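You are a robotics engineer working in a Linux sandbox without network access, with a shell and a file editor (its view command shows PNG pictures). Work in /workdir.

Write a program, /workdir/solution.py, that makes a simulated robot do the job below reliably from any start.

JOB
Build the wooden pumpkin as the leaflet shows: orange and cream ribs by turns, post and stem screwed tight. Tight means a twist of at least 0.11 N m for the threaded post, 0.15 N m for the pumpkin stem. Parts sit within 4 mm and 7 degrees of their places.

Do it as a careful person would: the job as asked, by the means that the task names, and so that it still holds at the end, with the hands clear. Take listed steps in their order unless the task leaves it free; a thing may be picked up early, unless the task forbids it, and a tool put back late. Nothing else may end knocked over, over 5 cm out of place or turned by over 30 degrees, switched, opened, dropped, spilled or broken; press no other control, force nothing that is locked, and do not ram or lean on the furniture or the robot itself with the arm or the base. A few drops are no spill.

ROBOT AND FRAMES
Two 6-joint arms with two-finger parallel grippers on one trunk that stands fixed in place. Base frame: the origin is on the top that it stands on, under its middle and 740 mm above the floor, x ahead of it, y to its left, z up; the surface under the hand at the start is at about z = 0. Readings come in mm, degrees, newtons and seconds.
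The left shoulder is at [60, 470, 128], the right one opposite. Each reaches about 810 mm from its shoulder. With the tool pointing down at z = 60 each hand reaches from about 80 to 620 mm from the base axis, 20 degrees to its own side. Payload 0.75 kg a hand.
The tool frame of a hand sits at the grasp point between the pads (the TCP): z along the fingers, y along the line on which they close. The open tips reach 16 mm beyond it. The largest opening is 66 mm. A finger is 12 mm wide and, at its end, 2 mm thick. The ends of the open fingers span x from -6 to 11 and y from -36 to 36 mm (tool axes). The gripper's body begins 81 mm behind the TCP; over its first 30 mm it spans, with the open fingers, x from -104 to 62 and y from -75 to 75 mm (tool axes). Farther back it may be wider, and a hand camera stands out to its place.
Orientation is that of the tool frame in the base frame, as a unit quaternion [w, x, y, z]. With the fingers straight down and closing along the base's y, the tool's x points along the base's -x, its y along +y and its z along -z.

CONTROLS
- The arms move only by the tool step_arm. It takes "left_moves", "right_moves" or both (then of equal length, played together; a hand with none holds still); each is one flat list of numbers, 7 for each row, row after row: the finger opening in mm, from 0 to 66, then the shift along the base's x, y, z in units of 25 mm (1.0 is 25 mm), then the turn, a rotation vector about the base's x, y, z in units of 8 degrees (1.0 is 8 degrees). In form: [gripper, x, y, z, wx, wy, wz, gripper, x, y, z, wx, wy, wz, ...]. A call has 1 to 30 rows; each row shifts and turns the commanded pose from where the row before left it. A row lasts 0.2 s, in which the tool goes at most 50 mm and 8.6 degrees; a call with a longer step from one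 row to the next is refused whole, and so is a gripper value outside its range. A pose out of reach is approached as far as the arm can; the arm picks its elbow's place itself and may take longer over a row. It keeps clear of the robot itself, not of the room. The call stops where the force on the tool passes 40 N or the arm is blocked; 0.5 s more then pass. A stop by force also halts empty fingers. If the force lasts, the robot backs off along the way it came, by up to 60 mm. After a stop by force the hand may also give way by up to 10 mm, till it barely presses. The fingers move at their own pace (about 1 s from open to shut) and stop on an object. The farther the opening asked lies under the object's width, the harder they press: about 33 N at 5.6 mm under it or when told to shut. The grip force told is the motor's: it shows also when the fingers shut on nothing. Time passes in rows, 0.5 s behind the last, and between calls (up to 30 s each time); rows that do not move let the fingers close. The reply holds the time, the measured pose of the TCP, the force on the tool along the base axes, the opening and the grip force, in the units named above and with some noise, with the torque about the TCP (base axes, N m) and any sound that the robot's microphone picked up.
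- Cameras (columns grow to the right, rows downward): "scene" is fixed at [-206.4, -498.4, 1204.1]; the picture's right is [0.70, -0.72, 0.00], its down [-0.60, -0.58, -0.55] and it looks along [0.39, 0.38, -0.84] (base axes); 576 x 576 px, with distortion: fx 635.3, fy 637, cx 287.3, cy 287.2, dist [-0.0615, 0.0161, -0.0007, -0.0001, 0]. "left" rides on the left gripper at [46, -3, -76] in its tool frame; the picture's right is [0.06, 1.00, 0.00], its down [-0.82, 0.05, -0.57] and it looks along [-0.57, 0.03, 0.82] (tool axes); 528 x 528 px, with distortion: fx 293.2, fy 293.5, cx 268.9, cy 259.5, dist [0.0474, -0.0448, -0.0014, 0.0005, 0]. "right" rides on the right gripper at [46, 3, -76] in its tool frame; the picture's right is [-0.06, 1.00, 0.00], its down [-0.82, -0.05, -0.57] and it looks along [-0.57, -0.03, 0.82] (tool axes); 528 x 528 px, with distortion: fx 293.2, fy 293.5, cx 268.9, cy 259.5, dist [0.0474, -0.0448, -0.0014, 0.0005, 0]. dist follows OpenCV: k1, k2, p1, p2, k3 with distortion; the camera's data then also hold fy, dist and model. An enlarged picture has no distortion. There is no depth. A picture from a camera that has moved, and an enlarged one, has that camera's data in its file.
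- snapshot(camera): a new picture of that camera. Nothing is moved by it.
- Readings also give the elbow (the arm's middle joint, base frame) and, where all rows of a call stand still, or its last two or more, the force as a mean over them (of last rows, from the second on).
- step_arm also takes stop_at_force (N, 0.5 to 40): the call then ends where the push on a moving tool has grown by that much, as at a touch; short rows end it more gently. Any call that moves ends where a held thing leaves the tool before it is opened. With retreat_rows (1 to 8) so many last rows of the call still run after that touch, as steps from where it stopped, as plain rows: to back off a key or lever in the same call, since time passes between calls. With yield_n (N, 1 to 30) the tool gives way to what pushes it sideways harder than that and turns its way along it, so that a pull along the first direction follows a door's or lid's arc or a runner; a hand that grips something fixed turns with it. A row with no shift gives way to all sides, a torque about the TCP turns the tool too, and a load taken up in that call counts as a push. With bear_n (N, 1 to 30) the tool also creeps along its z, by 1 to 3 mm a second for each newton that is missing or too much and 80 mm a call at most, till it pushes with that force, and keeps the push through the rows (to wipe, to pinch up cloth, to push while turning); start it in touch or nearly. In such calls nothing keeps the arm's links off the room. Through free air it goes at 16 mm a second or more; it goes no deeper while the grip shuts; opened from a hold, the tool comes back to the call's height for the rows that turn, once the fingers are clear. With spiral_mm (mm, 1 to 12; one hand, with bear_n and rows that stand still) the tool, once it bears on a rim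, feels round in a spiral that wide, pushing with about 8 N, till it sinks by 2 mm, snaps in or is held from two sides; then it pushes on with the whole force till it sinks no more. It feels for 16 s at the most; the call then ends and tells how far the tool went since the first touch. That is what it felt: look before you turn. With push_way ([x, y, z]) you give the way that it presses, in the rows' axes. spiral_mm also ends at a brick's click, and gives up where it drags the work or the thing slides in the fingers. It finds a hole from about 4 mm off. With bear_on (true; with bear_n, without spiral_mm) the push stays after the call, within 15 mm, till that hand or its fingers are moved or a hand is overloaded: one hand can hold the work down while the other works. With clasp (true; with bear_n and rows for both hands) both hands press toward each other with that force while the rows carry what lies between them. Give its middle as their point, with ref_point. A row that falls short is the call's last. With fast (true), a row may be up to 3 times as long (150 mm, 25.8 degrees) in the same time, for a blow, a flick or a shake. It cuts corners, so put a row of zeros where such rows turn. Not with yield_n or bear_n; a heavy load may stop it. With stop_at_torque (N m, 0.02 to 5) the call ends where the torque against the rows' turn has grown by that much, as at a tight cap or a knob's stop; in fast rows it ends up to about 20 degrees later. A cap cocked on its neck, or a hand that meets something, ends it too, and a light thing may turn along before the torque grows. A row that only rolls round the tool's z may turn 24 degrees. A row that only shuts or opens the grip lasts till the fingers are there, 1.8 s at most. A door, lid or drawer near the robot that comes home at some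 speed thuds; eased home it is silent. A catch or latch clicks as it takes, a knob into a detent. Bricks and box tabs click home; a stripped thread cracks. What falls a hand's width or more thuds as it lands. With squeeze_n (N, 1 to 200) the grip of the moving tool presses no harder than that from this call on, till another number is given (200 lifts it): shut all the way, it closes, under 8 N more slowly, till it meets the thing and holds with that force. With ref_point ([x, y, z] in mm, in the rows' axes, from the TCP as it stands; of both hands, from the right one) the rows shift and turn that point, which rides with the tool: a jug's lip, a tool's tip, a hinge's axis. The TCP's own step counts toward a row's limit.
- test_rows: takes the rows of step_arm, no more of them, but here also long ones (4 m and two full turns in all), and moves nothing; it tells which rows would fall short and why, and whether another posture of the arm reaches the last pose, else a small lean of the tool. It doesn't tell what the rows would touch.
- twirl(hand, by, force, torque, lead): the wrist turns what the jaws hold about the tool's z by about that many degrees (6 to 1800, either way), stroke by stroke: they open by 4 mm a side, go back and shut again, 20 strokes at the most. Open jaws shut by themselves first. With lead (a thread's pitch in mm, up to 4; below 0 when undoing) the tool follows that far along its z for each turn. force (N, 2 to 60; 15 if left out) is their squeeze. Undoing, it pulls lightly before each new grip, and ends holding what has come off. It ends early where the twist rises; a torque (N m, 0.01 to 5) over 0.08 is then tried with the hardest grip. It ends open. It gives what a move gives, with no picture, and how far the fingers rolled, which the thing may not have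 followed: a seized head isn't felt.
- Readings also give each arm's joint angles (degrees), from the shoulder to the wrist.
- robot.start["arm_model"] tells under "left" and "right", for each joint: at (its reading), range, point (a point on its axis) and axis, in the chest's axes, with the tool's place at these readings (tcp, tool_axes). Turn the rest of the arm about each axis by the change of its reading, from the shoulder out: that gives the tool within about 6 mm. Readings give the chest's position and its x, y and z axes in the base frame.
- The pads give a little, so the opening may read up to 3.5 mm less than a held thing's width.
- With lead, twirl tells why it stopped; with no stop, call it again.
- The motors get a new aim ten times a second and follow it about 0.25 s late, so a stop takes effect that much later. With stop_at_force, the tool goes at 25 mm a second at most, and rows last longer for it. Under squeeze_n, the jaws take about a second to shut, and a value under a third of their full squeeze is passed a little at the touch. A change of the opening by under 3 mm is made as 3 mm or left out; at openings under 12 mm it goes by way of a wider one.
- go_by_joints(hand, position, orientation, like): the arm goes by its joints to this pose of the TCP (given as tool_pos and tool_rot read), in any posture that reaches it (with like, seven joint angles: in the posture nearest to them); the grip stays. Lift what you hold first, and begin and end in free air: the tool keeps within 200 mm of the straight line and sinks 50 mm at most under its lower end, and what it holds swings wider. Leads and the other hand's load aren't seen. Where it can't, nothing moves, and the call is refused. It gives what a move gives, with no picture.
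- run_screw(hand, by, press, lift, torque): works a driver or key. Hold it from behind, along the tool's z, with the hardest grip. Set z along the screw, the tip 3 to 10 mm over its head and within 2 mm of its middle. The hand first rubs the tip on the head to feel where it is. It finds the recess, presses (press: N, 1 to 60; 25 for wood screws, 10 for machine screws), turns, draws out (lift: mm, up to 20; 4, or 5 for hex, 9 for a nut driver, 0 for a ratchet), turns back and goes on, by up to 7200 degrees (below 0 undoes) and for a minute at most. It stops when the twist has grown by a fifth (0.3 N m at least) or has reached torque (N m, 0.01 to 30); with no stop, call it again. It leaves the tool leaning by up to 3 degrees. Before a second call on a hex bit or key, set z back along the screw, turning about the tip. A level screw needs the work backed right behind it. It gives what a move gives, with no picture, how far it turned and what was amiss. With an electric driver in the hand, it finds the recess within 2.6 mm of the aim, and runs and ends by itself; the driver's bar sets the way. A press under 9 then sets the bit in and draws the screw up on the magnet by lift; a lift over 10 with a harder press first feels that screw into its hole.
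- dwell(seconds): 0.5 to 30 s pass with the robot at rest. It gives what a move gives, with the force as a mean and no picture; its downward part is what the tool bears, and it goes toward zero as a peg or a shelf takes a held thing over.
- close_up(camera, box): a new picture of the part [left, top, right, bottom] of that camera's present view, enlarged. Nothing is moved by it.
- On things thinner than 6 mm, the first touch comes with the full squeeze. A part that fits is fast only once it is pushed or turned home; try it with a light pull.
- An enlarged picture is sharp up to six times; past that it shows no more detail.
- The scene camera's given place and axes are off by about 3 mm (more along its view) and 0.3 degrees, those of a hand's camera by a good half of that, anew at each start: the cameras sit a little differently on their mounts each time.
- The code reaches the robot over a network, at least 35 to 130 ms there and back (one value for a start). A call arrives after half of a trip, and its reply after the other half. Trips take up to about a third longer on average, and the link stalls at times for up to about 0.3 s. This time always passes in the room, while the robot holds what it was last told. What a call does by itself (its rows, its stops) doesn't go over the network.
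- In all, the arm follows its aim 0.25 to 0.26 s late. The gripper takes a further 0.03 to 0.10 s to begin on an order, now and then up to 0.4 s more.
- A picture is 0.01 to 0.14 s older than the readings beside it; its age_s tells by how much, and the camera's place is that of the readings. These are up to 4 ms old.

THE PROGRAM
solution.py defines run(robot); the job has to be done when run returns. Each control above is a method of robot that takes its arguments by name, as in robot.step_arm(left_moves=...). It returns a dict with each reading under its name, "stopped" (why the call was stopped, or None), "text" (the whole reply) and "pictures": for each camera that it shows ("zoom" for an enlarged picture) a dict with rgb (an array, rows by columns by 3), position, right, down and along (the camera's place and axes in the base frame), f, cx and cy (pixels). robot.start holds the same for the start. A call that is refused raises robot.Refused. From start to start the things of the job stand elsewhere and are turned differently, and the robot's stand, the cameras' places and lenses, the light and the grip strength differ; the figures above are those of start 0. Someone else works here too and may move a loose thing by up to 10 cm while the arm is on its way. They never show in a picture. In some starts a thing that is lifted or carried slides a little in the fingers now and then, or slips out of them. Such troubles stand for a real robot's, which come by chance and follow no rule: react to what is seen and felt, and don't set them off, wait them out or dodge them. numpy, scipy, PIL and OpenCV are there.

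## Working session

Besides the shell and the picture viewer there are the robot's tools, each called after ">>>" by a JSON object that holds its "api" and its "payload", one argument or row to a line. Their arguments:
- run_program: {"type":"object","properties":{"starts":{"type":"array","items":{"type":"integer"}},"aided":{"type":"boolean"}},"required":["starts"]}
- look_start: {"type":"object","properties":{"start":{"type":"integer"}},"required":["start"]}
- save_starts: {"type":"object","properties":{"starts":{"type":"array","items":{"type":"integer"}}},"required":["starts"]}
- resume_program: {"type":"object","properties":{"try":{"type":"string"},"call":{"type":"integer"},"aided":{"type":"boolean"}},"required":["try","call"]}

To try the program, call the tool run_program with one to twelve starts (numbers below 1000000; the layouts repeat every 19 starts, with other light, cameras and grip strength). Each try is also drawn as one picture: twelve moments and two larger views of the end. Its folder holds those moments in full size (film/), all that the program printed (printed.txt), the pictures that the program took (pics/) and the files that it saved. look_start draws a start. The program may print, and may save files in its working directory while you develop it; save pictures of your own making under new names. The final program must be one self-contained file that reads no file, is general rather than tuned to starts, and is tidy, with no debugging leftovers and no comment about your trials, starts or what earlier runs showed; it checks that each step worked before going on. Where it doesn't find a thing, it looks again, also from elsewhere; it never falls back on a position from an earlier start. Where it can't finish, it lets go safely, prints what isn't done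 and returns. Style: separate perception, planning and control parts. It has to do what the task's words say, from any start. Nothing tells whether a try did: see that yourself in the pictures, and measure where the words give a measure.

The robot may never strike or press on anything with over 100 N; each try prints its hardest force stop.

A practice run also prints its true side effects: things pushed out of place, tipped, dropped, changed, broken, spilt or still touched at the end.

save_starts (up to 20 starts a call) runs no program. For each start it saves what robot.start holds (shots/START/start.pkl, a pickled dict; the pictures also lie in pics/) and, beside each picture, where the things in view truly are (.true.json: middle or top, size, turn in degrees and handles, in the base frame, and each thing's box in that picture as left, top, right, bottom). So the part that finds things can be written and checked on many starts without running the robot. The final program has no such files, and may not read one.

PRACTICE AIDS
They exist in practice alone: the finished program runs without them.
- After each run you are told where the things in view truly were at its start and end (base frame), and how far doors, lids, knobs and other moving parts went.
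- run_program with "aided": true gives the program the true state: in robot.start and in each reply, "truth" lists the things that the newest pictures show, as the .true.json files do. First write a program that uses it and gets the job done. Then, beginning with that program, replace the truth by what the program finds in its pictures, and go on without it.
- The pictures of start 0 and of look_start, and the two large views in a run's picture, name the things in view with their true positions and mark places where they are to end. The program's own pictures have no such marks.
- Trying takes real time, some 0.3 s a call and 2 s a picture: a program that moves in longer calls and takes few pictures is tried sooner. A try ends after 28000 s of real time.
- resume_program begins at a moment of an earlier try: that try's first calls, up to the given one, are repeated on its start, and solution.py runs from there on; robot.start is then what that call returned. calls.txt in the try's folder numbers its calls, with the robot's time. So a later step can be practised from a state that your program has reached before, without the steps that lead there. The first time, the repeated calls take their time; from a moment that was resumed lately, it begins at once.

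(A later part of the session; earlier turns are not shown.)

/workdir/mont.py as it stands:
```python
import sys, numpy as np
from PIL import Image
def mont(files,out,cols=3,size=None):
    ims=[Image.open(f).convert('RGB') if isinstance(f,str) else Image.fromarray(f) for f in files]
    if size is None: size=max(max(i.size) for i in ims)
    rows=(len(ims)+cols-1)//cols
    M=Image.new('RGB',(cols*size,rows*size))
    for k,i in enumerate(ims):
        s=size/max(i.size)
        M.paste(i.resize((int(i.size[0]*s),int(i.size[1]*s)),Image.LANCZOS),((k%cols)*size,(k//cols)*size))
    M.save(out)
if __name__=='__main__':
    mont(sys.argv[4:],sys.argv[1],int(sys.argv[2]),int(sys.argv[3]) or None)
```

View /workdir/v/a.png

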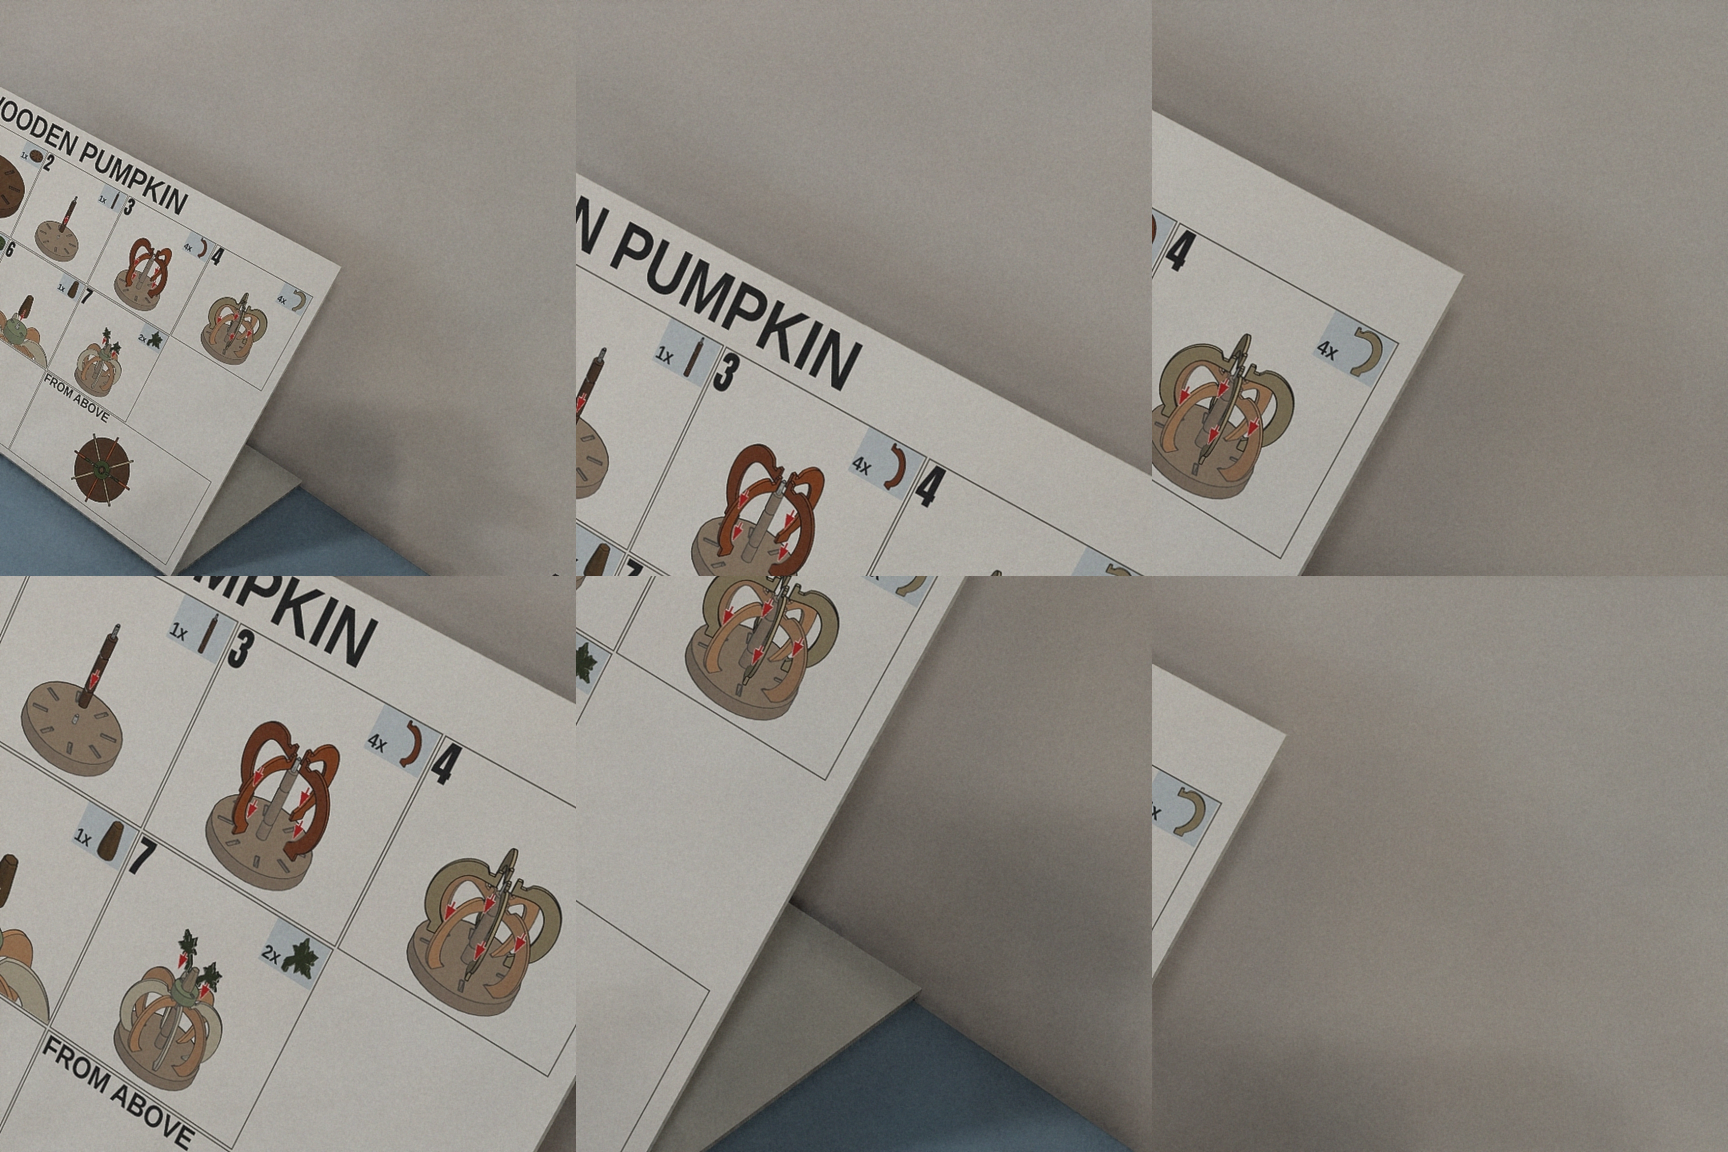

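View /workdir/v/b.png

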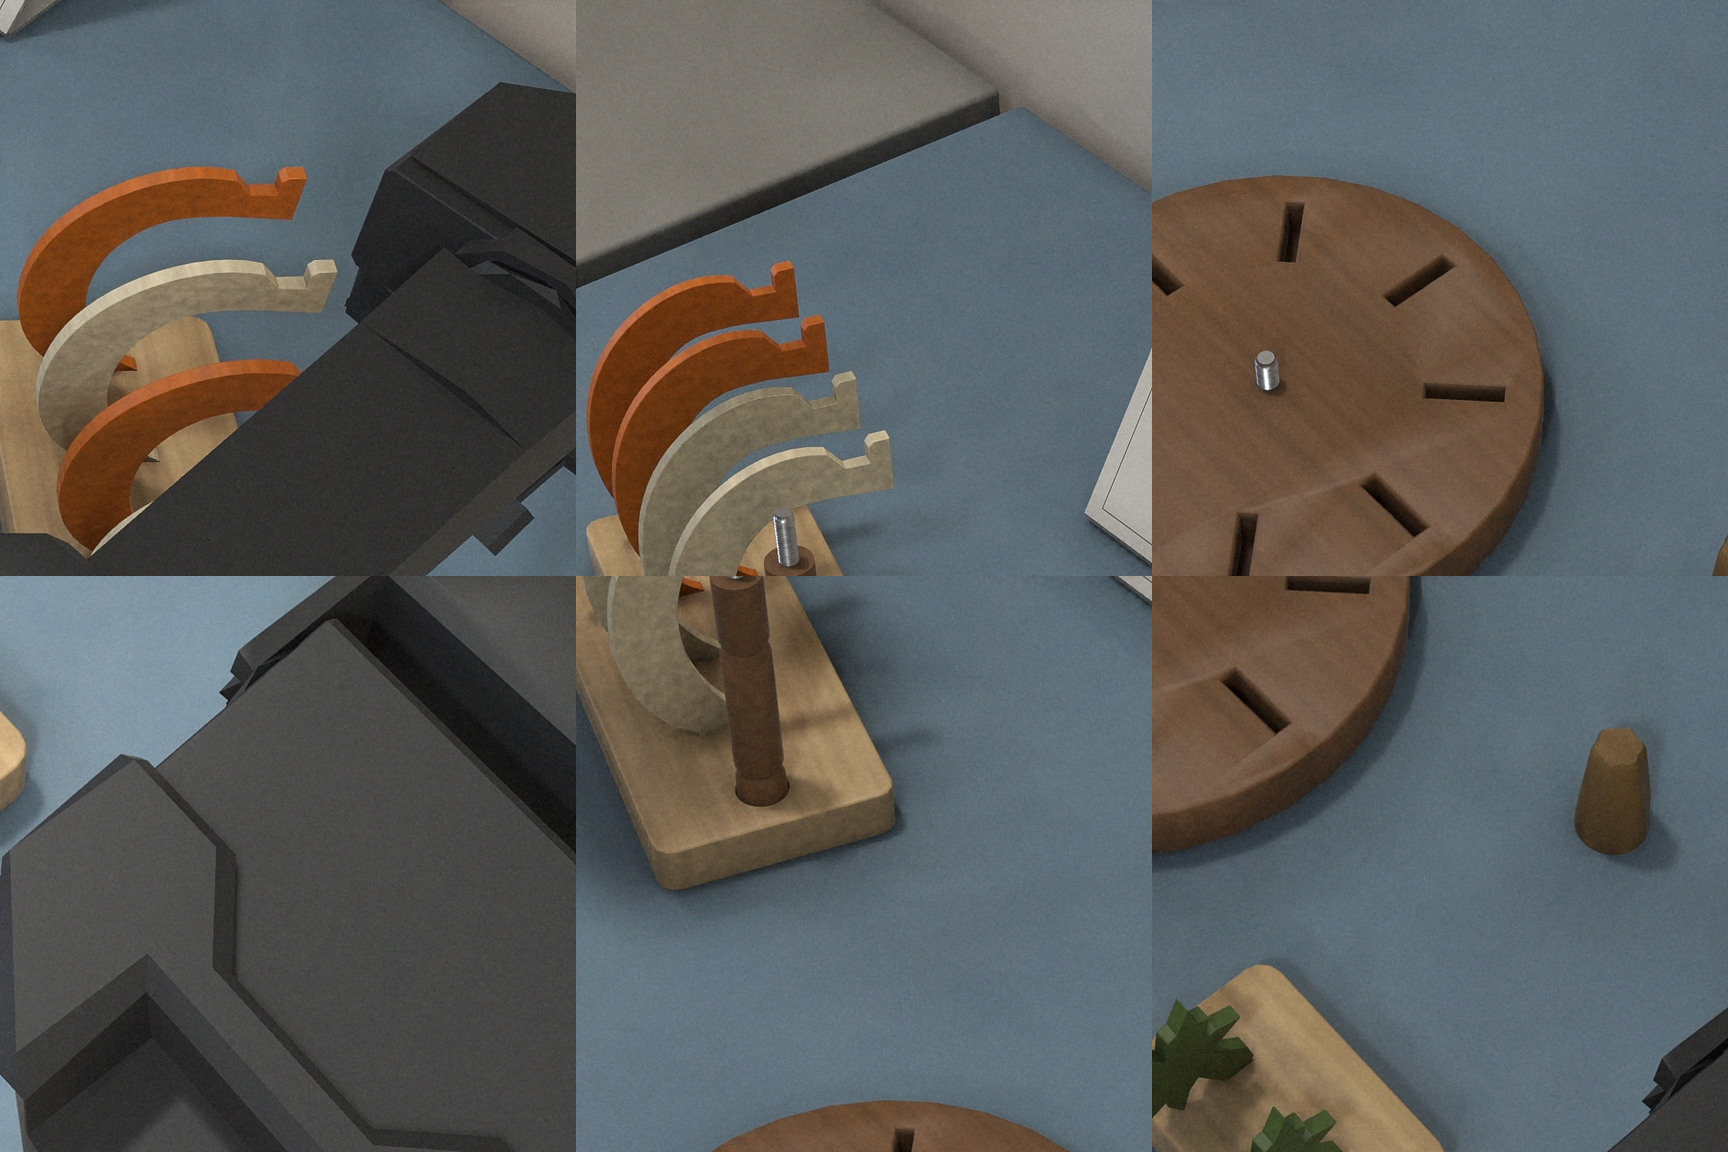

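View /workdir/runs/002_start1/film.png

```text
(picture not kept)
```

```bash
cd /workdir; cat > solution.py <<'EOF'
import numpy as np, time
from PIL import Image
def run(robot):
    boxes={'leaflet':[262,108,462,308],'l1':[285,120,381,216],'l3':[265,160,361,256],'l4':[315,205,411,301],
     'leaf':[215,395,311,491],'crown':[115,280,211,376]}
    for k,b in boxes.items():
        t=time.time()
        r=robot.close_up(camera='scene',box=b)
        z=r['pictures']['zoom']
        Image.fromarray(z['rgb']).save(f'z_{k}.png')
        print(k,time.time()-t, list(r))
    t=time.time()
    r=robot.step_arm(left_moves=[66,0,0,1,0,0,0]*2)
    print(time.time()-t, list(r), list(r['pictures']))
    print(r['text'])
    t=time.time()
    print({k:(type(v),list(v)) for k,v in r['pictures'].items()})
    print(time.time()-t)
    t=time.time()
    r=robot.step_arm(left_moves=[66,0,0,-1,0,0,0]*2)
    print(time.time()-t, list(r))
    t=time.time()
    r=robot.step_arm(left_moves=[66,0,0,0,0,0,0]*2,right_moves=[66,0,0,1,0,0,0]*2)
    print(time.time()-t, list(r))
    t=time.time()
    r=robot.dwell(seconds=0.5)
    print(time.time()-t, list(r), r['text'])
    t=time.time()
    r=robot.snapshot(camera='left')
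    print(time.time()-t, list(r), r['text'])
    r=robot.test_rows(left_moves=[66,20,0,0,0,0,0])
    print(r)
    print([a for a in dir(robot) if not a.startswith('_')])
EOF
```

```text
(no output)
```

>>> {"api": "run_program", "payload": {
  "starts": [1],
  "aided": true
}}

```text
start 1: the program ran to its end; ended at 6 s after 12 calls; force stops 0; side effects: none; picture: runs/003_start1/film.png
truly, at the start (base frame, mm): round pumpkin base middle [252.0, -18.0, 19.0], turned -87.0 degrees; orange rib middle [427.0, 394.0, 78.0], turned 163.0 degrees; cream rib middle [402.0, 310.0, 78.0], turned 163.0 degrees; orange rib middle [415.0, 352.0, 78.0], turned 163.0 degrees; cream rib middle [450.0, -313.0, 78.0], turned 143.0 degrees; orange rib middle [477.0, -278.0, 78.0], turned 143.0 degrees; cream rib middle [389.0, 268.0, 78.0], turned 163.0 degrees; orange rib middle [423.0, -348.0, 78.0], turned 143.0 degrees; cream rib middle [397.0, -383.0, 78.0], turned 143.0 degrees; green crown middle [158.0, 149.0, 11.0], turned -96.0 degrees; wooden leaf middle [149.0, -188.0, 43.0], turned -178.0 degrees; wooden leaf middle [151.0, -232.0, 43.0], turned -178.0 degrees; threaded post middle [370.0, 228.0, 81.0], turned 73.0 degrees; pumpkin stem middle [327.0, -186.0, 22.0], turned 73.0 degrees; short rib rack middle [432.0, -327.0, 11.0], turned -127.0 degrees; long rib rack middle [396.0, 312.0, 11.0], turned -107.0 degrees
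truly, at the end (base frame, mm): round pumpkin base middle [252.0, -18.0, 19.0], turned -87.0 degrees; orange rib middle [427.0, 394.0, 78.0], turned 163.0 degrees; cream rib middle [402.0, 310.0, 78.0], turned 163.0 degrees; orange rib middle [415.0, 352.0, 78.0], turned 163.0 degrees; cream rib middle [450.0, -313.0, 78.0], turned 143.0 degrees; orange rib middle [477.0, -278.0, 78.0], turned 143.0 degrees; cream rib middle [389.0, 268.0, 78.0], turned 163.0 degrees; orange rib middle [423.0, -348.0, 78.0], turned 143.0 degrees; cream rib middle [397.0, -383.0, 78.0], turned 143.0 degrees; green crown middle [158.0, 149.0, 11.0], turned -96.0 degrees; wooden leaf middle [149.0, -188.0, 43.0], turned -178.0 degrees; wooden leaf middle [151.0, -232.0, 43.0], turned -178.0 degrees; threaded post middle [370.0, 228.0, 81.0], turned 73.0 degrees; pumpkin stem middle [327.0, -186.0, 22.0], turned 73.0 degrees; short rib rack middle [432.0, -327.0, 11.0], turned -127.0 degrees; long rib rack middle [396.0, 312.0, 11.0], turned -107.0 degrees
 clear posture reaches the last pose from here)', 'left hand would fall short': 'row 1 (row 1: joint 5 at its end (1 is at the shoulder); short by 289.0 mm and 0.0 degrees; no clear posture reaches the last pose from here)', 'truth': [{'name': 'round pumpkin base', 'centre': [252.0, -18.0, 19.0], 'size': [195.0, 195.0, 38.0], 'yaw': -87.0, 'tilt': 0, 'foot_top_z': [0.0, 38.0]}, {'name': 'orange rib', 'centre': [427.0, 394.0, 78.0], 'size': [100.0, 6.0, 144.0], 'yaw': 163.0, 'tilt': 0, 'foot_top_z': [6.0, 150.0]}, {'name': 'cream rib', 'centre': [402.0, 310.0, 78.0], 'size': [100.0, 6.0, 144.0], 'yaw': 163.0, 'tilt': 0, 'foot_top_z': [6.0, 150.0]}, {'name': 'orange rib', 'centre': [415.0, 352.0, 78.0], 'size': [100.0, 6.0, 144.0], 'yaw':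 163.0, 'tilt': 0, 'foot_top_z': [6.0, 150.0]}, {'name': 'cream rib', 'centre': [450.0, -313.0, 78.0], 'size': [100.0, 6.0, 144.0], 'yaw': 143.0, 'tilt': 0, 'foot_top_z': [6.0, 150.0]}, {'name': 'orange rib', 'centre': [477.0, -278.0, 78.0], 'size': [100.0, 6.0, 144.0], 'yaw': 143.0, 'tilt': 0, 'foot_top_z': [6.0, 150.0]}, {'name': 'cream rib', 'centre': [389.0, 268.0, 78.0], 'size': [100.0, 6.0, 144.0], 'yaw': 163.0, 'tilt': 0, 'foot_top_z': [6.0, 150.0]}, {'name': 'orange rib', 'centre': [423.0, -348.0, 78.0], 'size': [100.0, 6.0, 144.0], 'yaw': 143.0, 'tilt': 0, 'foot_top_z': [6.0, 150.0]}, {'name': 'cream rib', 'centre': [397.0, -383.0, 78.0], 'size': [100.0, 6.0, 144.0], 'yaw': 143.0, 'tilt': 0, 'foot_top_z': [6.0, 150.0]}, {'name': 'green crown', 'centre': [158.0, 149.0, 11.0], 'size': [58.0, 58.0, 21.0], 'yaw': -96.0, 'tilt': 0, 'foot_top_z': [0.0, 21.0]}, {'name': 'wooden leaf', 'centre': [149.0, -188.0, 43.0], 'size': [55.0, 6.0, 67.0], 'yaw': -178.0, 'tilt': 3, 'foot_top_z': [8.0, 78.0]}, {'name': 'wooden leaf', 'centre': [151.0, -232.0, 43.0], 'size': [55.0, 6.0, 67.0], 'yaw': -178.0, 'tilt': 3, 'foot_top_z': [8.0, 78.0]}, {'name': 'threaded post', 'centre': [370.0, 228.0, 81.0], 'size': [20.0, 20.0, 150.0], 'yaw': 73.0, 'tilt': 0, 'foot_top_z': [6.0, 157.0]}, {'name': 'pumpkin stem', 'centre': [327.0, -186.0, 22.0], 'size': [25.0, 24.0, 44.0], 'yaw': 73.0, 'tilt': 0, 'foot_top_z': [0.0, 44.0]}, {'name': 'short rib rack', 'centre': [432.0, -327.0, 11.0], 'size': [180.0, 100.0, 22.0], 'yaw': -127.0, 'tilt': 0, 'foot_top_z': [0.0, 22.0]}, {'name': 'long rib rack', 'centre': [396.0, 312.0, 11.0], 'size': [220.0, 100.0, 22.0], 'yaw': -107.0, 'tilt': 0, 'foot_top_z': [0.0, 22.0]}], 'pictures': {}}
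['Refused', 'start']
```

```bash
cd /workdir/runs/003_start1; cut -c1-400 printed.txt; cat calls.txt; ls pics; python3 ../../mont.py ../../v/a.png 3 0 z_leaflet.png z_l1.png z_l3.png z_l4.png z_leaf.png z_crown.png
```

```text
leaflet 0.709449291229248 ['stopped', 'text', '2.84 times; it has an f, cx and cy of its own', 'truth', 'pictures']
l1 0.6148538589477539 ['stopped', 'text', '5.94 times; it has an f, cx and cy of its own', 'truth', 'pictures']
l3 0.59995436668396 ['stopped', 'text', '5.98 times; it has an f, cx and cy of its own', 'truth', 'pictures']
l4 0.6528387069702148 ['stopped', 'text', '5.96 times; it has an f, cx and cy of its own', 'truth', 'pictures']
leaf 0.6528301239013672 ['stopped', 'text', '5.89 times; it has an f, cx and cy of its own', 'truth', 'pictures']
crown 0.7062022686004639 ['stopped', 'text', '5.91 times; it has an f, cx and cy of its own', 'truth', 'pictures']
0.28716254234313965 ['stopped', 'text', 'clock', 'left_tool_pos', 'left_tool_rot', 'left_ft_force', 'left_ft_torque', 'left_opening', 'left_finger_force', 'left_joint angles', 'left_elbow', 'right_tool_pos', 'right_tool_rot', 'right_ft_force', 'right_ft_torque', 'right_opening', 'right_finger_force', 'right_joint angles', 'right_elbow', "left joints allow a turn about the tool's z of", 'chest posi
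clock: 2.7
left_tool_pos: [294.2, 357.6, 364.5]
left_tool_rot: [-0.008, 0.001, 1.0, 0.003]
left_ft_force: [-5.2, 1.6, -7.1]
left_ft_torque: [0.03, -0.06, 0.02]
left_opening: 66.0
left_finger_force: 0.1
left_joint angles: [25.6, -12.6, 0.0, 76.8, 0.1, 116.7, 25.5]
left_elbow: [54.1, 472.9, 434.0]
right_tool_pos: [394.9, -470.1, 202.3]
right_tool_rot: [-0.01, 0.002, 1.0, -0.001]
right_ft_force: [-0.6, -0.7, 0.7]
right_ft_torque: [0.04, 0.01, 0.05]
right_opening: 66.0
right_finger_force: 0.0
right_joint angles: [0.1, -3.7, 0.0, 99.3, -0.1, 85.5, 0.2]
right_elbow: [100.1, -470.0, 431.0]
left joints allow a turn about the tool's z of: [200.0, -150.0]
chest position: [-0.0, 0.1, 128.0]
chest axes: [[1.0, 0.0, 0.0], [0.0, 1.0, 0.0], [0.0, 0.0, 1.0]]
{}
4.5299530029296875e-06
0.24820876121520996 ['stopped', 'text', 'clock', 'left_tool_pos', 'left_tool_rot', 'left_ft_force', 'left_ft_torque', 'left_opening', 'left_finger_force', 'left_joint angles', 'left_elbow', 'right_tool_pos', 'right_tool_rot', 'right_ft_force', 'right_ft_torque', 'right_opening', 'right_finger_force', 'right_joint angles', 'right_elbow', "left joints allow a turn about the tool's z of", 'chest posi
0.24872398376464844 ['stopped', 'text', 'clock', 'left_tool_pos', 'left_tool_rot', 'left_ft_force', 'left_ft_torque', 'left_opening', 'left_finger_force', 'left_joint angles', 'left_elbow', 'right_tool_pos', 'right_tool_rot', 'right_ft_force', 'right_ft_torque', 'right_opening', 'right_finger_force', 'right_joint angles', 'right_elbow', "left joints allow a turn about the tool's z of", "right join
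0.2267298698425293 ['stopped', 'text', 'clock', 'left_tool_pos', 'left_tool_rot', 'left_ft_force', 'left_mean force', 'left_ft_torque', 'left_opening', 'left_finger_force', 'left_joint angles', 'left_elbow', 'right_tool_pos', 'right_tool_rot', 'right_ft_force', 'right_mean force', 'right_ft_torque', 'right_opening', 'right_finger_force', 'right_joint angles', 'right_elbow', 'chest position', 'ches
left_tool_pos: [297.1, 355.0, 314.4]
left_tool_rot: [-0.01, 0.002, 1.0, 0.004]
left_ft_force: [5.5, -1.4, 4.2]
left_mean force: [5.88, -2.3, 4.77]
left_ft_torque: [0.0, 0.14, -0.1]
left_opening: 66.0
left_finger_force: 0.1
left_joint angles: [25.9, -15.2, 0.0, 89.6, 0.0, 106.8, 25.7]
left_elbow: [41.0, 479.0, 433.2]
right_tool_pos: [395.1, -470.2, 250.2]
right_tool_rot: [-0.011, 0.002, 1.0, -0.001]
right_ft_force: [-4.6, -0.2, -4.8]
right_mean force: [-5.11, -0.07, -4.54]
right_ft_torque: [-0.08, -0.11, 0.02]
right_opening: 66.0
right_finger_force: 0.1
right_joint angles: [0.0, -3.7, 0.0, 90.1, -0.1, 95.0, 0.2]
right_elbow: [100.1, -470.0, 431.0]
chest position: [-0.0, 0.1, 128.0]
chest axes: [[1.0, 0.0, 0.0], [0.0, 1.0, 0.0], [0.0, 0.0, 1.0]]
0.5983541011810303 ['stopped', 'text', 'taken', 'truth', 'pictures'] taken
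{'stopped': None, 'text': 'left hand would fall short: row 1 (row 1: joint 5 at its end (1 is at the shoulder); short by 289.0 mm and 0.0 degrees; no clear posture reaches the last pose from here)', 'left hand would fall short': 'row 1 (row 1: joint 5 at its end (1 is at the shoulder); short by 289.0 mm and 0.0 degrees; no clear posture reaches the last pose from here)', 'truth': [{'name': 'round 
['Refused', 'start']
1 0.1 s close_up
2 0.3 s close_up
3 0.6 s close_up
4 0.9 s close_up
5 1.2 s close_up
6 1.5 s close_up
7 2.7 s step_arm
8 3.7 s step_arm
9 4.7 s step_arm
10 5.8 s dwell
11 5.8 s snapshot
12 5.9 s test_rows
000_left.json
000_left.png
000_right.json
000_right.png
000_scene.json
000_scene.png
001_zoom.json
001_zoom.png
002_zoom.json
002_zoom.png
003_zoom.json
003_zoom.png
004_zoom.json
004_zoom.png
005_zoom.json
005_zoom.png
006_zoom.json
006_zoom.png
012_left.json
012_left.png
```

View /workdir/v/a.png

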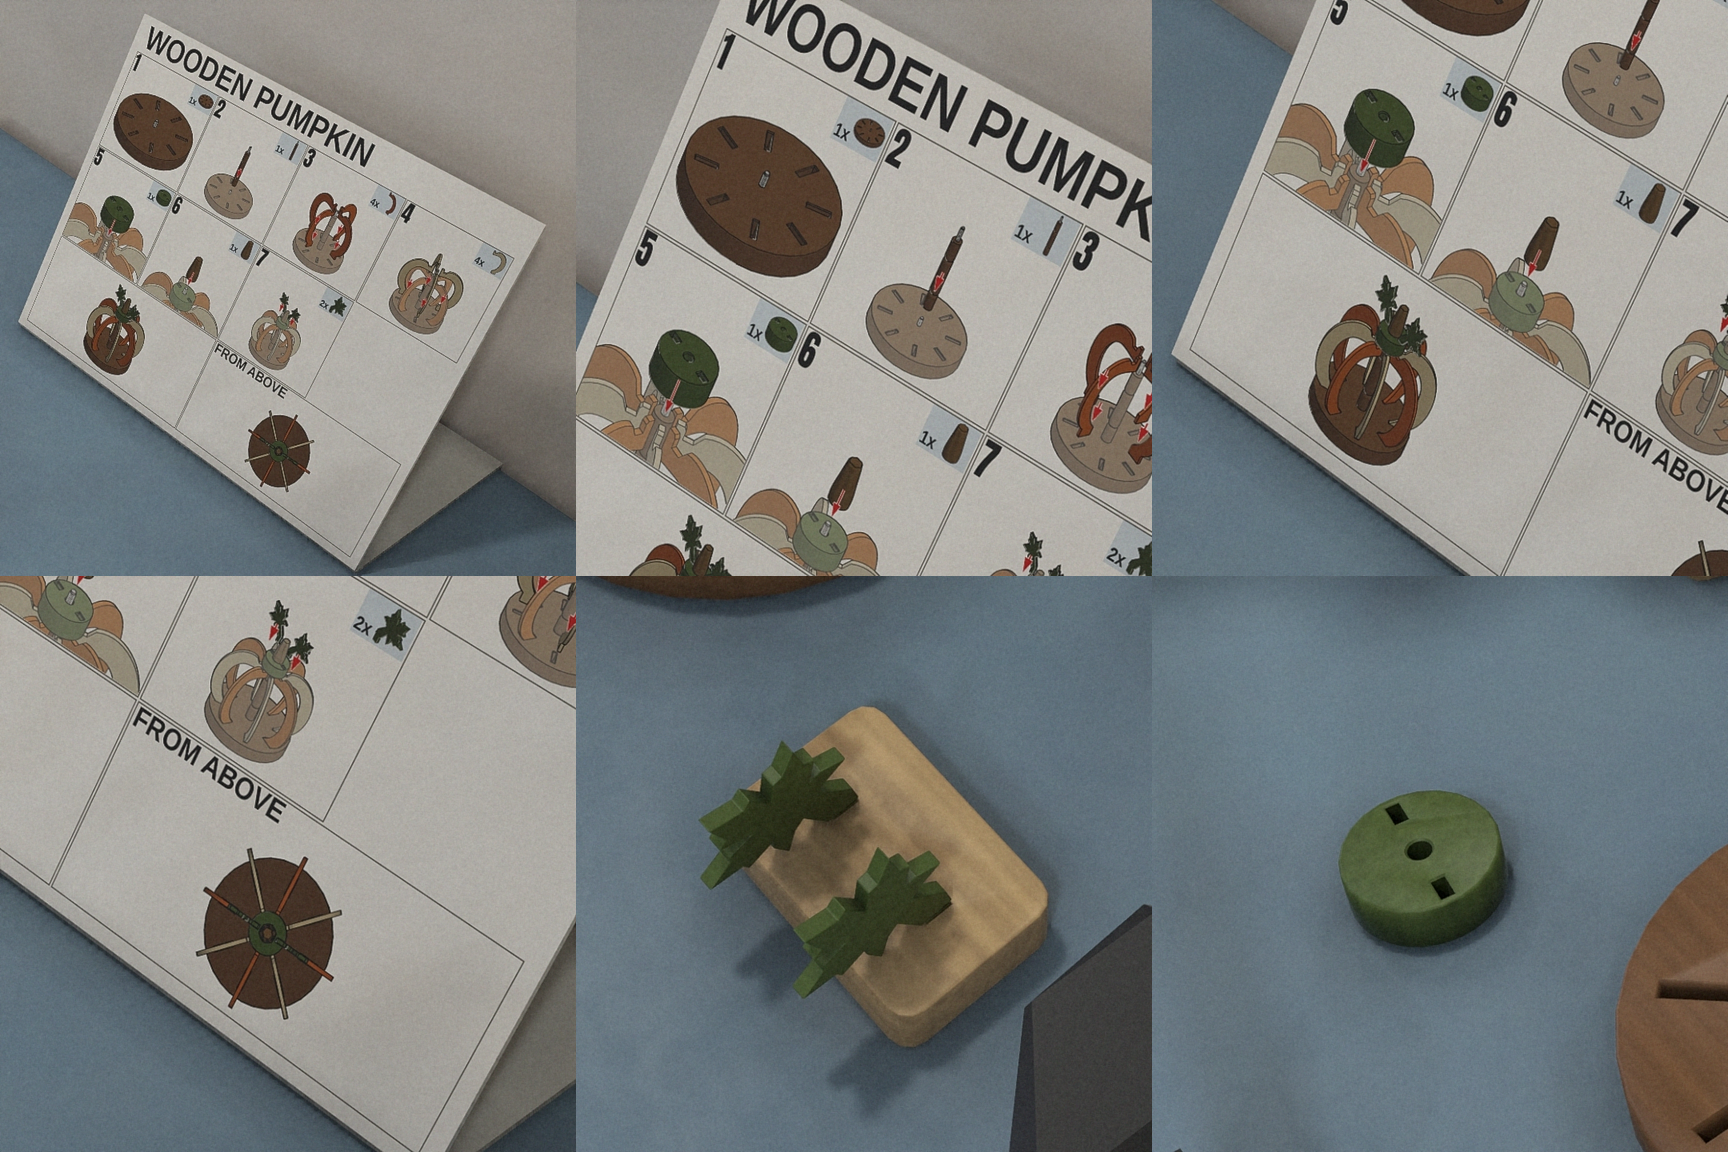

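```bash
cd /workdir; cat > xlib.py <<'EOF'
import numpy as np, time, pickle, cv2
from scipy.spatial.transform import Rotation as Rot
def q2R(q): return Rot.from_quat([q[1],q[2],q[3],q[0]]).as_matrix()
def rv2R(v): return Rot.from_rotvec(v).as_matrix()
def R2rv(R): return Rot.from_matrix(R).as_rotvec()
def Rz(d): return rv2R([0,0,np.radians(d)])
def Ry(d): return rv2R([0,np.radians(d),0])
def Rx(d): return rv2R([np.radians(d),0,0])
DOWN=np.diag([-1.,1,-1])
def tool(heading,pitch=0,roll=0):
    "heading: direction the camera looks to (-x tool); pitch>0: fingers lean toward heading"
    return Rz(heading)@Ry(-pitch)@Rx(roll)@DOWN
class X:
    def __init__(s,robot):
        s.r=robot; s.last=dict(robot.start); s.log=[]; s.n=0
        s.cmd={h:s.pose(h) for h in('left','right')}; s.grip={h:s.last[h+'_opening'] for h in('left','right')}
    def pose(s,h): return np.array(s.last[h+'_tool_pos']),q2R(s.last[h+'_tool_rot'])
    def call(s,name,**k):
        r=getattr(s.r,name)(**k); s.n+=1
        if 'clock' in r: s.last=r
        s.log.append(dict(name=name,args=k,reply={a:b for a,b in r.items() if a!='pictures'},cmd=dict(s.cmd)))
        if r['stopped']: print('STOPPED',s.n,name,r['stopped'])
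        return r
    def rows(s,h,dp,dr,grip=None,mm=40,deg=8,still=0,**k):
        if grip is not None: s.grip[h]=grip
        n=int(max(1,np.ceil(np.linalg.norm(dp)/mm),np.ceil(np.degrees(np.linalg.norm(dr))/deg)))
        row=[float(s.grip[h]),*map(float,np.array(dp)/n/25),*map(float,np.degrees(dr)/n/8)]
        rows=[row]*n+[[float(s.grip[h]),0,0,0,0,0,0]]*still
        p,R=s.cmd[h]; s.cmd[h]=(p+dp,rv2R(dr)@R)
        for i in range(0,len(rows),30):
            r=s.call('step_arm',**{h+'_moves':sum(rows[i:i+30],[])},**k)
            if r['stopped']: s.cmd[h]=s.pose(h); break
        return r
    def go(s,h,p,R=None,fix=0,**k):
        c,C=s.cmd[h]
        if R is None: R=C
        r=s.rows(h,np.array(p,float)-c,R2rv(R@C.T),**k)
        for i in range(fix):
            c,C=s.pose(h); r=s.rows(h,np.array(p,float)-c,R2rv(R@C.T))
        return r
    def pic(s,cam,box=None,tag=''):
        r=s.call('snapshot',camera=cam) if box is None else s.call('close_up',camera=cam,box=[float(b) for b in box])
        p=list(r['pictures'].values())[0]
        s.log[-1].update(pic=p,tag=tag,state={a:b for a,b in s.last.items() if a not in('pictures','text')})
        if tag: cv2.imwrite(tag+'.png',p['rgb'][...,::-1])
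        return p
    def save(s): pickle.dump(s.log,open('log.pkl','wb'))
    def show(s,h,msg=''):
        p,R=s.pose(h); c,C=s.cmd[h]
        print(s.n,msg,h,p,'err',np.round(p-c,1),np.round(np.degrees(R2rv(R@C.T)),1),'F',s.last[h+'_ft_force'],'T',s.last[h+'_ft_torque'],'open',s.last[h+'_opening'],s.last[h+'_finger_force'],'q',s.last[h+'_joint angles'])
EOF
cat > mk.sh <<'EOF'
#!/bin/bash
# build an experiment: library files + script
cat "$@" > /workdir/solution.py
EOF
chmod +x mk.sh
cat > e1.py <<'EOF'
def run(robot):
    x=X(robot); h='right'
    x.go(h,x.cmd[h][0]+[0,0,60])
    x.go(h,[240,-70,260],tool(70))
    x.go(h,[240,-70,170],tool(70)); x.show(h); x.pic(h,tag='a0')
    x.call('dwell',seconds=3); x.show(h)
    for ax in range(3):
        for sg,n in((1,8),(-1,12),(1,4)):
            for i in range(n):
                d=np.zeros(3); d[ax]=sg*1.5
                x.rows(h,d,np.zeros(3)); x.show(h,f'p{ax}{sg:+}'); x.pic(h)
    for ax in range(3):
        for sg,n in((1,5),(-1,8),(1,3)):
            for i in range(n):
                d=np.zeros(3); d[ax]=np.radians(sg*1.0)
                x.rows(h,np.zeros(3),d); x.show(h,f'r{ax}{sg:+}'); x.pic(h)
    rng=np.random.default_rng(0)
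    for i in range(24):
        hd=rng.uniform(-20,170); pt=rng.uniform(-25,25); R=tool(hd,pt,rng.uniform(-10,10))
        p=np.array([252,-18,24])-R@np.array([-0.4,0,0.92])*rng.uniform(200,260)-R@np.array([46,0,-76])
        p[2]=max(p[2],170)
        x.go(h,p,R); x.show(h,'rnd'); x.pic(h,tag=f'r{i}')
    x.save()
EOF
./mk.sh xlib.py e1.py
```

```text
(no output)
```

>>> {"api": "run_program", "payload": {
  "starts": [1]
}}

```text
start 1: the program ran to its end; ended at 166 s after 293 calls; force stops 0; side effects: none; picture: runs/004_start1/film.png
truly, at the start (base frame, mm): round pumpkin base middle [252.0, -18.0, 19.0], turned -87.0 degrees; orange rib middle [427.0, 394.0, 78.0], turned 163.0 degrees; cream rib middle [402.0, 310.0, 78.0], turned 163.0 degrees; orange rib middle [415.0, 352.0, 78.0], turned 163.0 degrees; cream rib middle [450.0, -313.0, 78.0], turned 143.0 degrees; orange rib middle [477.0, -278.0, 78.0], turned 143.0 degrees; cream rib middle [389.0, 268.0, 78.0], turned 163.0 degrees; orange rib middle [423.0, -348.0, 78.0], turned 143.0 degrees; cream rib middle [397.0, -383.0, 78.0], turned 143.0 degrees; green crown middle [158.0, 149.0, 11.0], turned -96.0 degrees; wooden leaf middle [149.0, -188.0, 43.0], turned -178.0 degrees; wooden leaf middle [151.0, -232.0, 43.0], turned -178.0 degrees; threaded post middle [370.0, 228.0, 81.0], turned 73.0 degrees; pumpkin stem middle [327.0, -186.0, 22.0], turned 73.0 degrees; short rib rack middle [432.0, -327.0, 11.0], turned -127.0 degrees; long rib rack middle [396.0, 312.0, 11.0], turned -107.0 degrees
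truly, at the end (base frame, mm): round pumpkin base middle [252.0, -18.0, 19.0], turned -87.0 degrees; orange rib middle [427.0, 394.0, 78.0], turned 163.0 degrees; cream rib middle [402.0, 310.0, 78.0], turned 163.0 degrees; orange rib middle [415.0, 352.0, 78.0], turned 163.0 degrees; cream rib middle [450.0, -313.0, 78.0], turned 143.0 degrees; orange rib middle [477.0, -278.0, 78.0], turned 143.0 degrees; cream rib middle [389.0, 268.0, 78.0], turned 163.0 degrees; orange rib middle [423.0, -348.0, 78.0], turned 143.0 degrees; cream rib middle [397.0, -383.0, 78.0], turned 143.0 degrees; green crown middle [158.0, 149.0, 11.0], turned -96.0 degrees; wooden leaf middle [149.0, -188.0, 43.0], turned -178.0 degrees; threaded post middle [370.0, 228.0, 81.0], turned 73.0 degrees; pumpkin stem middle [327.0, -186.0, 22.0], turned 73.0 degrees; leaf block middle [173.0, -210.0, 11.0], turned -88.0 degrees; long rib rack middle [396.0, 312.0, 11.0], turned -107.0 degrees; short rib rack middle [432.0, -327.0, 11.0], turned -127.0 degrees

266 rnd right [264.8 -49.1 169.3] err [ 9.2 -9.  -0.7] [-0.1  4.7  9.3] F [-5.2, -10.5, -3.8] T [-0.03, 0.08, -0.12] open 66.0 0.1 q [63.8, 31.1, 0.0, 56.7, 0.5, 103.1, -34.4]
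268 rnd right [196.5 -93.4 166.6] err [ 9.9 -7.3 -3.4] [-2.7  0.  10.9] F [3.2, 7.7, 1.3] T [-0.02, 0.03, 0.05] open 66.0 0.0 q [74.8, -1.0, 0.0, 105.0, -10.9, 60.6, 14.2]
270 rnd right [195.5 -82.  167.2] err [ 16.8 -57.   -2.8] [-8.6 -5.7 51.4] F [-0.4, -8.1, -2.0] T [0.08, 0.05, 0.1] open 66.0 0.0 q [76.6, 1.5, 0.0, 102.0, -13.6, 62.4, 31.4]
272 rnd right [257.8 -73.8 168.9] err [ 16.8 -55.1  -1.1] [-23.7  15.1  44.1] F [-3.0, -10.0, -2.6] T [0.14, 0.04, -0.06] open 66.0 0.1 q [72.7, 24.9, 0.0, 69.9, -21.2, 97.8, -124.8]
274 rnd right [ 231.8 -121.6  166.6] err [ 15.  -51.2  -3.4] [-6.1 -2.6 52.8] F [4.3, 8.3, 2.5] T [-0.07, -0.08, 0.12] open 66.0 0.0 q [62.2, -0.5, 0.0, 103.3, 3.3, 66.1, -57.3]
276 rnd right [246.1 -71.4 168.7] err [ 16.4 -55.7  -1.6] [ 6.3 21.6 47.3] F [-4.8, -10.5, -3.9] T [-0.08, 0.02, 0.13] open 66.0 0.0 q [64.2, 29.8, 0.0, 60.2, 1.8, 107.8, -44.1]
278 rnd right [ 196.6 -102.7  169.8] err [ 18.5 -50.4  -3.1] [-3.3  4.4 52.4] F [3.5, 8.7, 1.2] T [0.03, 0.07, 0.08] open 66.0 0.0 q [70.7, 4.0, 0.0, 96.5, -2.3, 74.8, -17.6]
280 rnd right [274.5 -72.9 190.2] err [ 16.6 -50.8  -2.5] [18.6 16.8 45.2] F [-6.8, -10.9, -3.1] T [-0.1, -0.05, -0.15] open 66.0 0.1 q [56.1, 35.1, 0.0, 48.5, 13.9, 116.8, -38.7]
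282 rnd right [ 227.3 -153.3  167.5] err [ 15.9 -53.2  -2.5] [ -4.8 -10.7  51. ] F [2.3, 6.4, 1.5] T [-0.06, -0.04, -0.11] open 66.0 0.0 q [56.5, -10.2, 0.0, 115.6, 12.2, 56.9, -65.5]
284 rnd right [ 298.4 -166.5  168.7] err [ 12.7 -56.2  -1.3] [ 11.  -11.6  49. ] F [-6.4, -3.8, -1.8] T [-0.1, -0.04, -0.11] open 66.0 0.1 q [38.0, 7.5, 0.0, 96.5, 27.8, 81.8, -120.1]
286 rnd right [ 296.2 -117.4  174.2] err [ 13.6 -56.7  -1.3] [-2.9  9.2 50.9] F [-6.4, -8.3, -3.7] T [0.08, -0.02, -0.1] open 66.0 0.1 q [55.4, 19.9, 0.0, 73.8, 1.7, 95.9, -119.6]
288 rnd right [ 234.5 -153.9  168.9] err [ 17.8 -55.   -1.1] [ 2.5 -4.  52.2] F [5.9, 6.3, 1.3] T [-0.1, -0.05, 0.15] open 66.0 0.0 q [54.3, -3.5, 0.0, 106.7, 13.2, 69.9, -61.5]
290 rnd right [ 181.7 -102.5  168.9] err [ 16.7 -57.7  -1.1] [-3.  -8.9 51.7] F [-0.6, -7.6, -3.2] T [-0.08, 0.04, 0.08] open 66.0 0.0 q [73.6, -4.4, 0.0, 108.4, -4.4, 58.9, 19.8]
292 rnd right [177.6 -94.  168.2] err [ 32.5 -81.   -1.8] [-8.6 -3.  65.4] F [-0.8, -7.3, -2.5] T [0.09, 0.07, 0.08] open 66.0 0.0 q [76.2, -3.0, 0.0, 107.1, -8.3, 59.1, 28.1]
```

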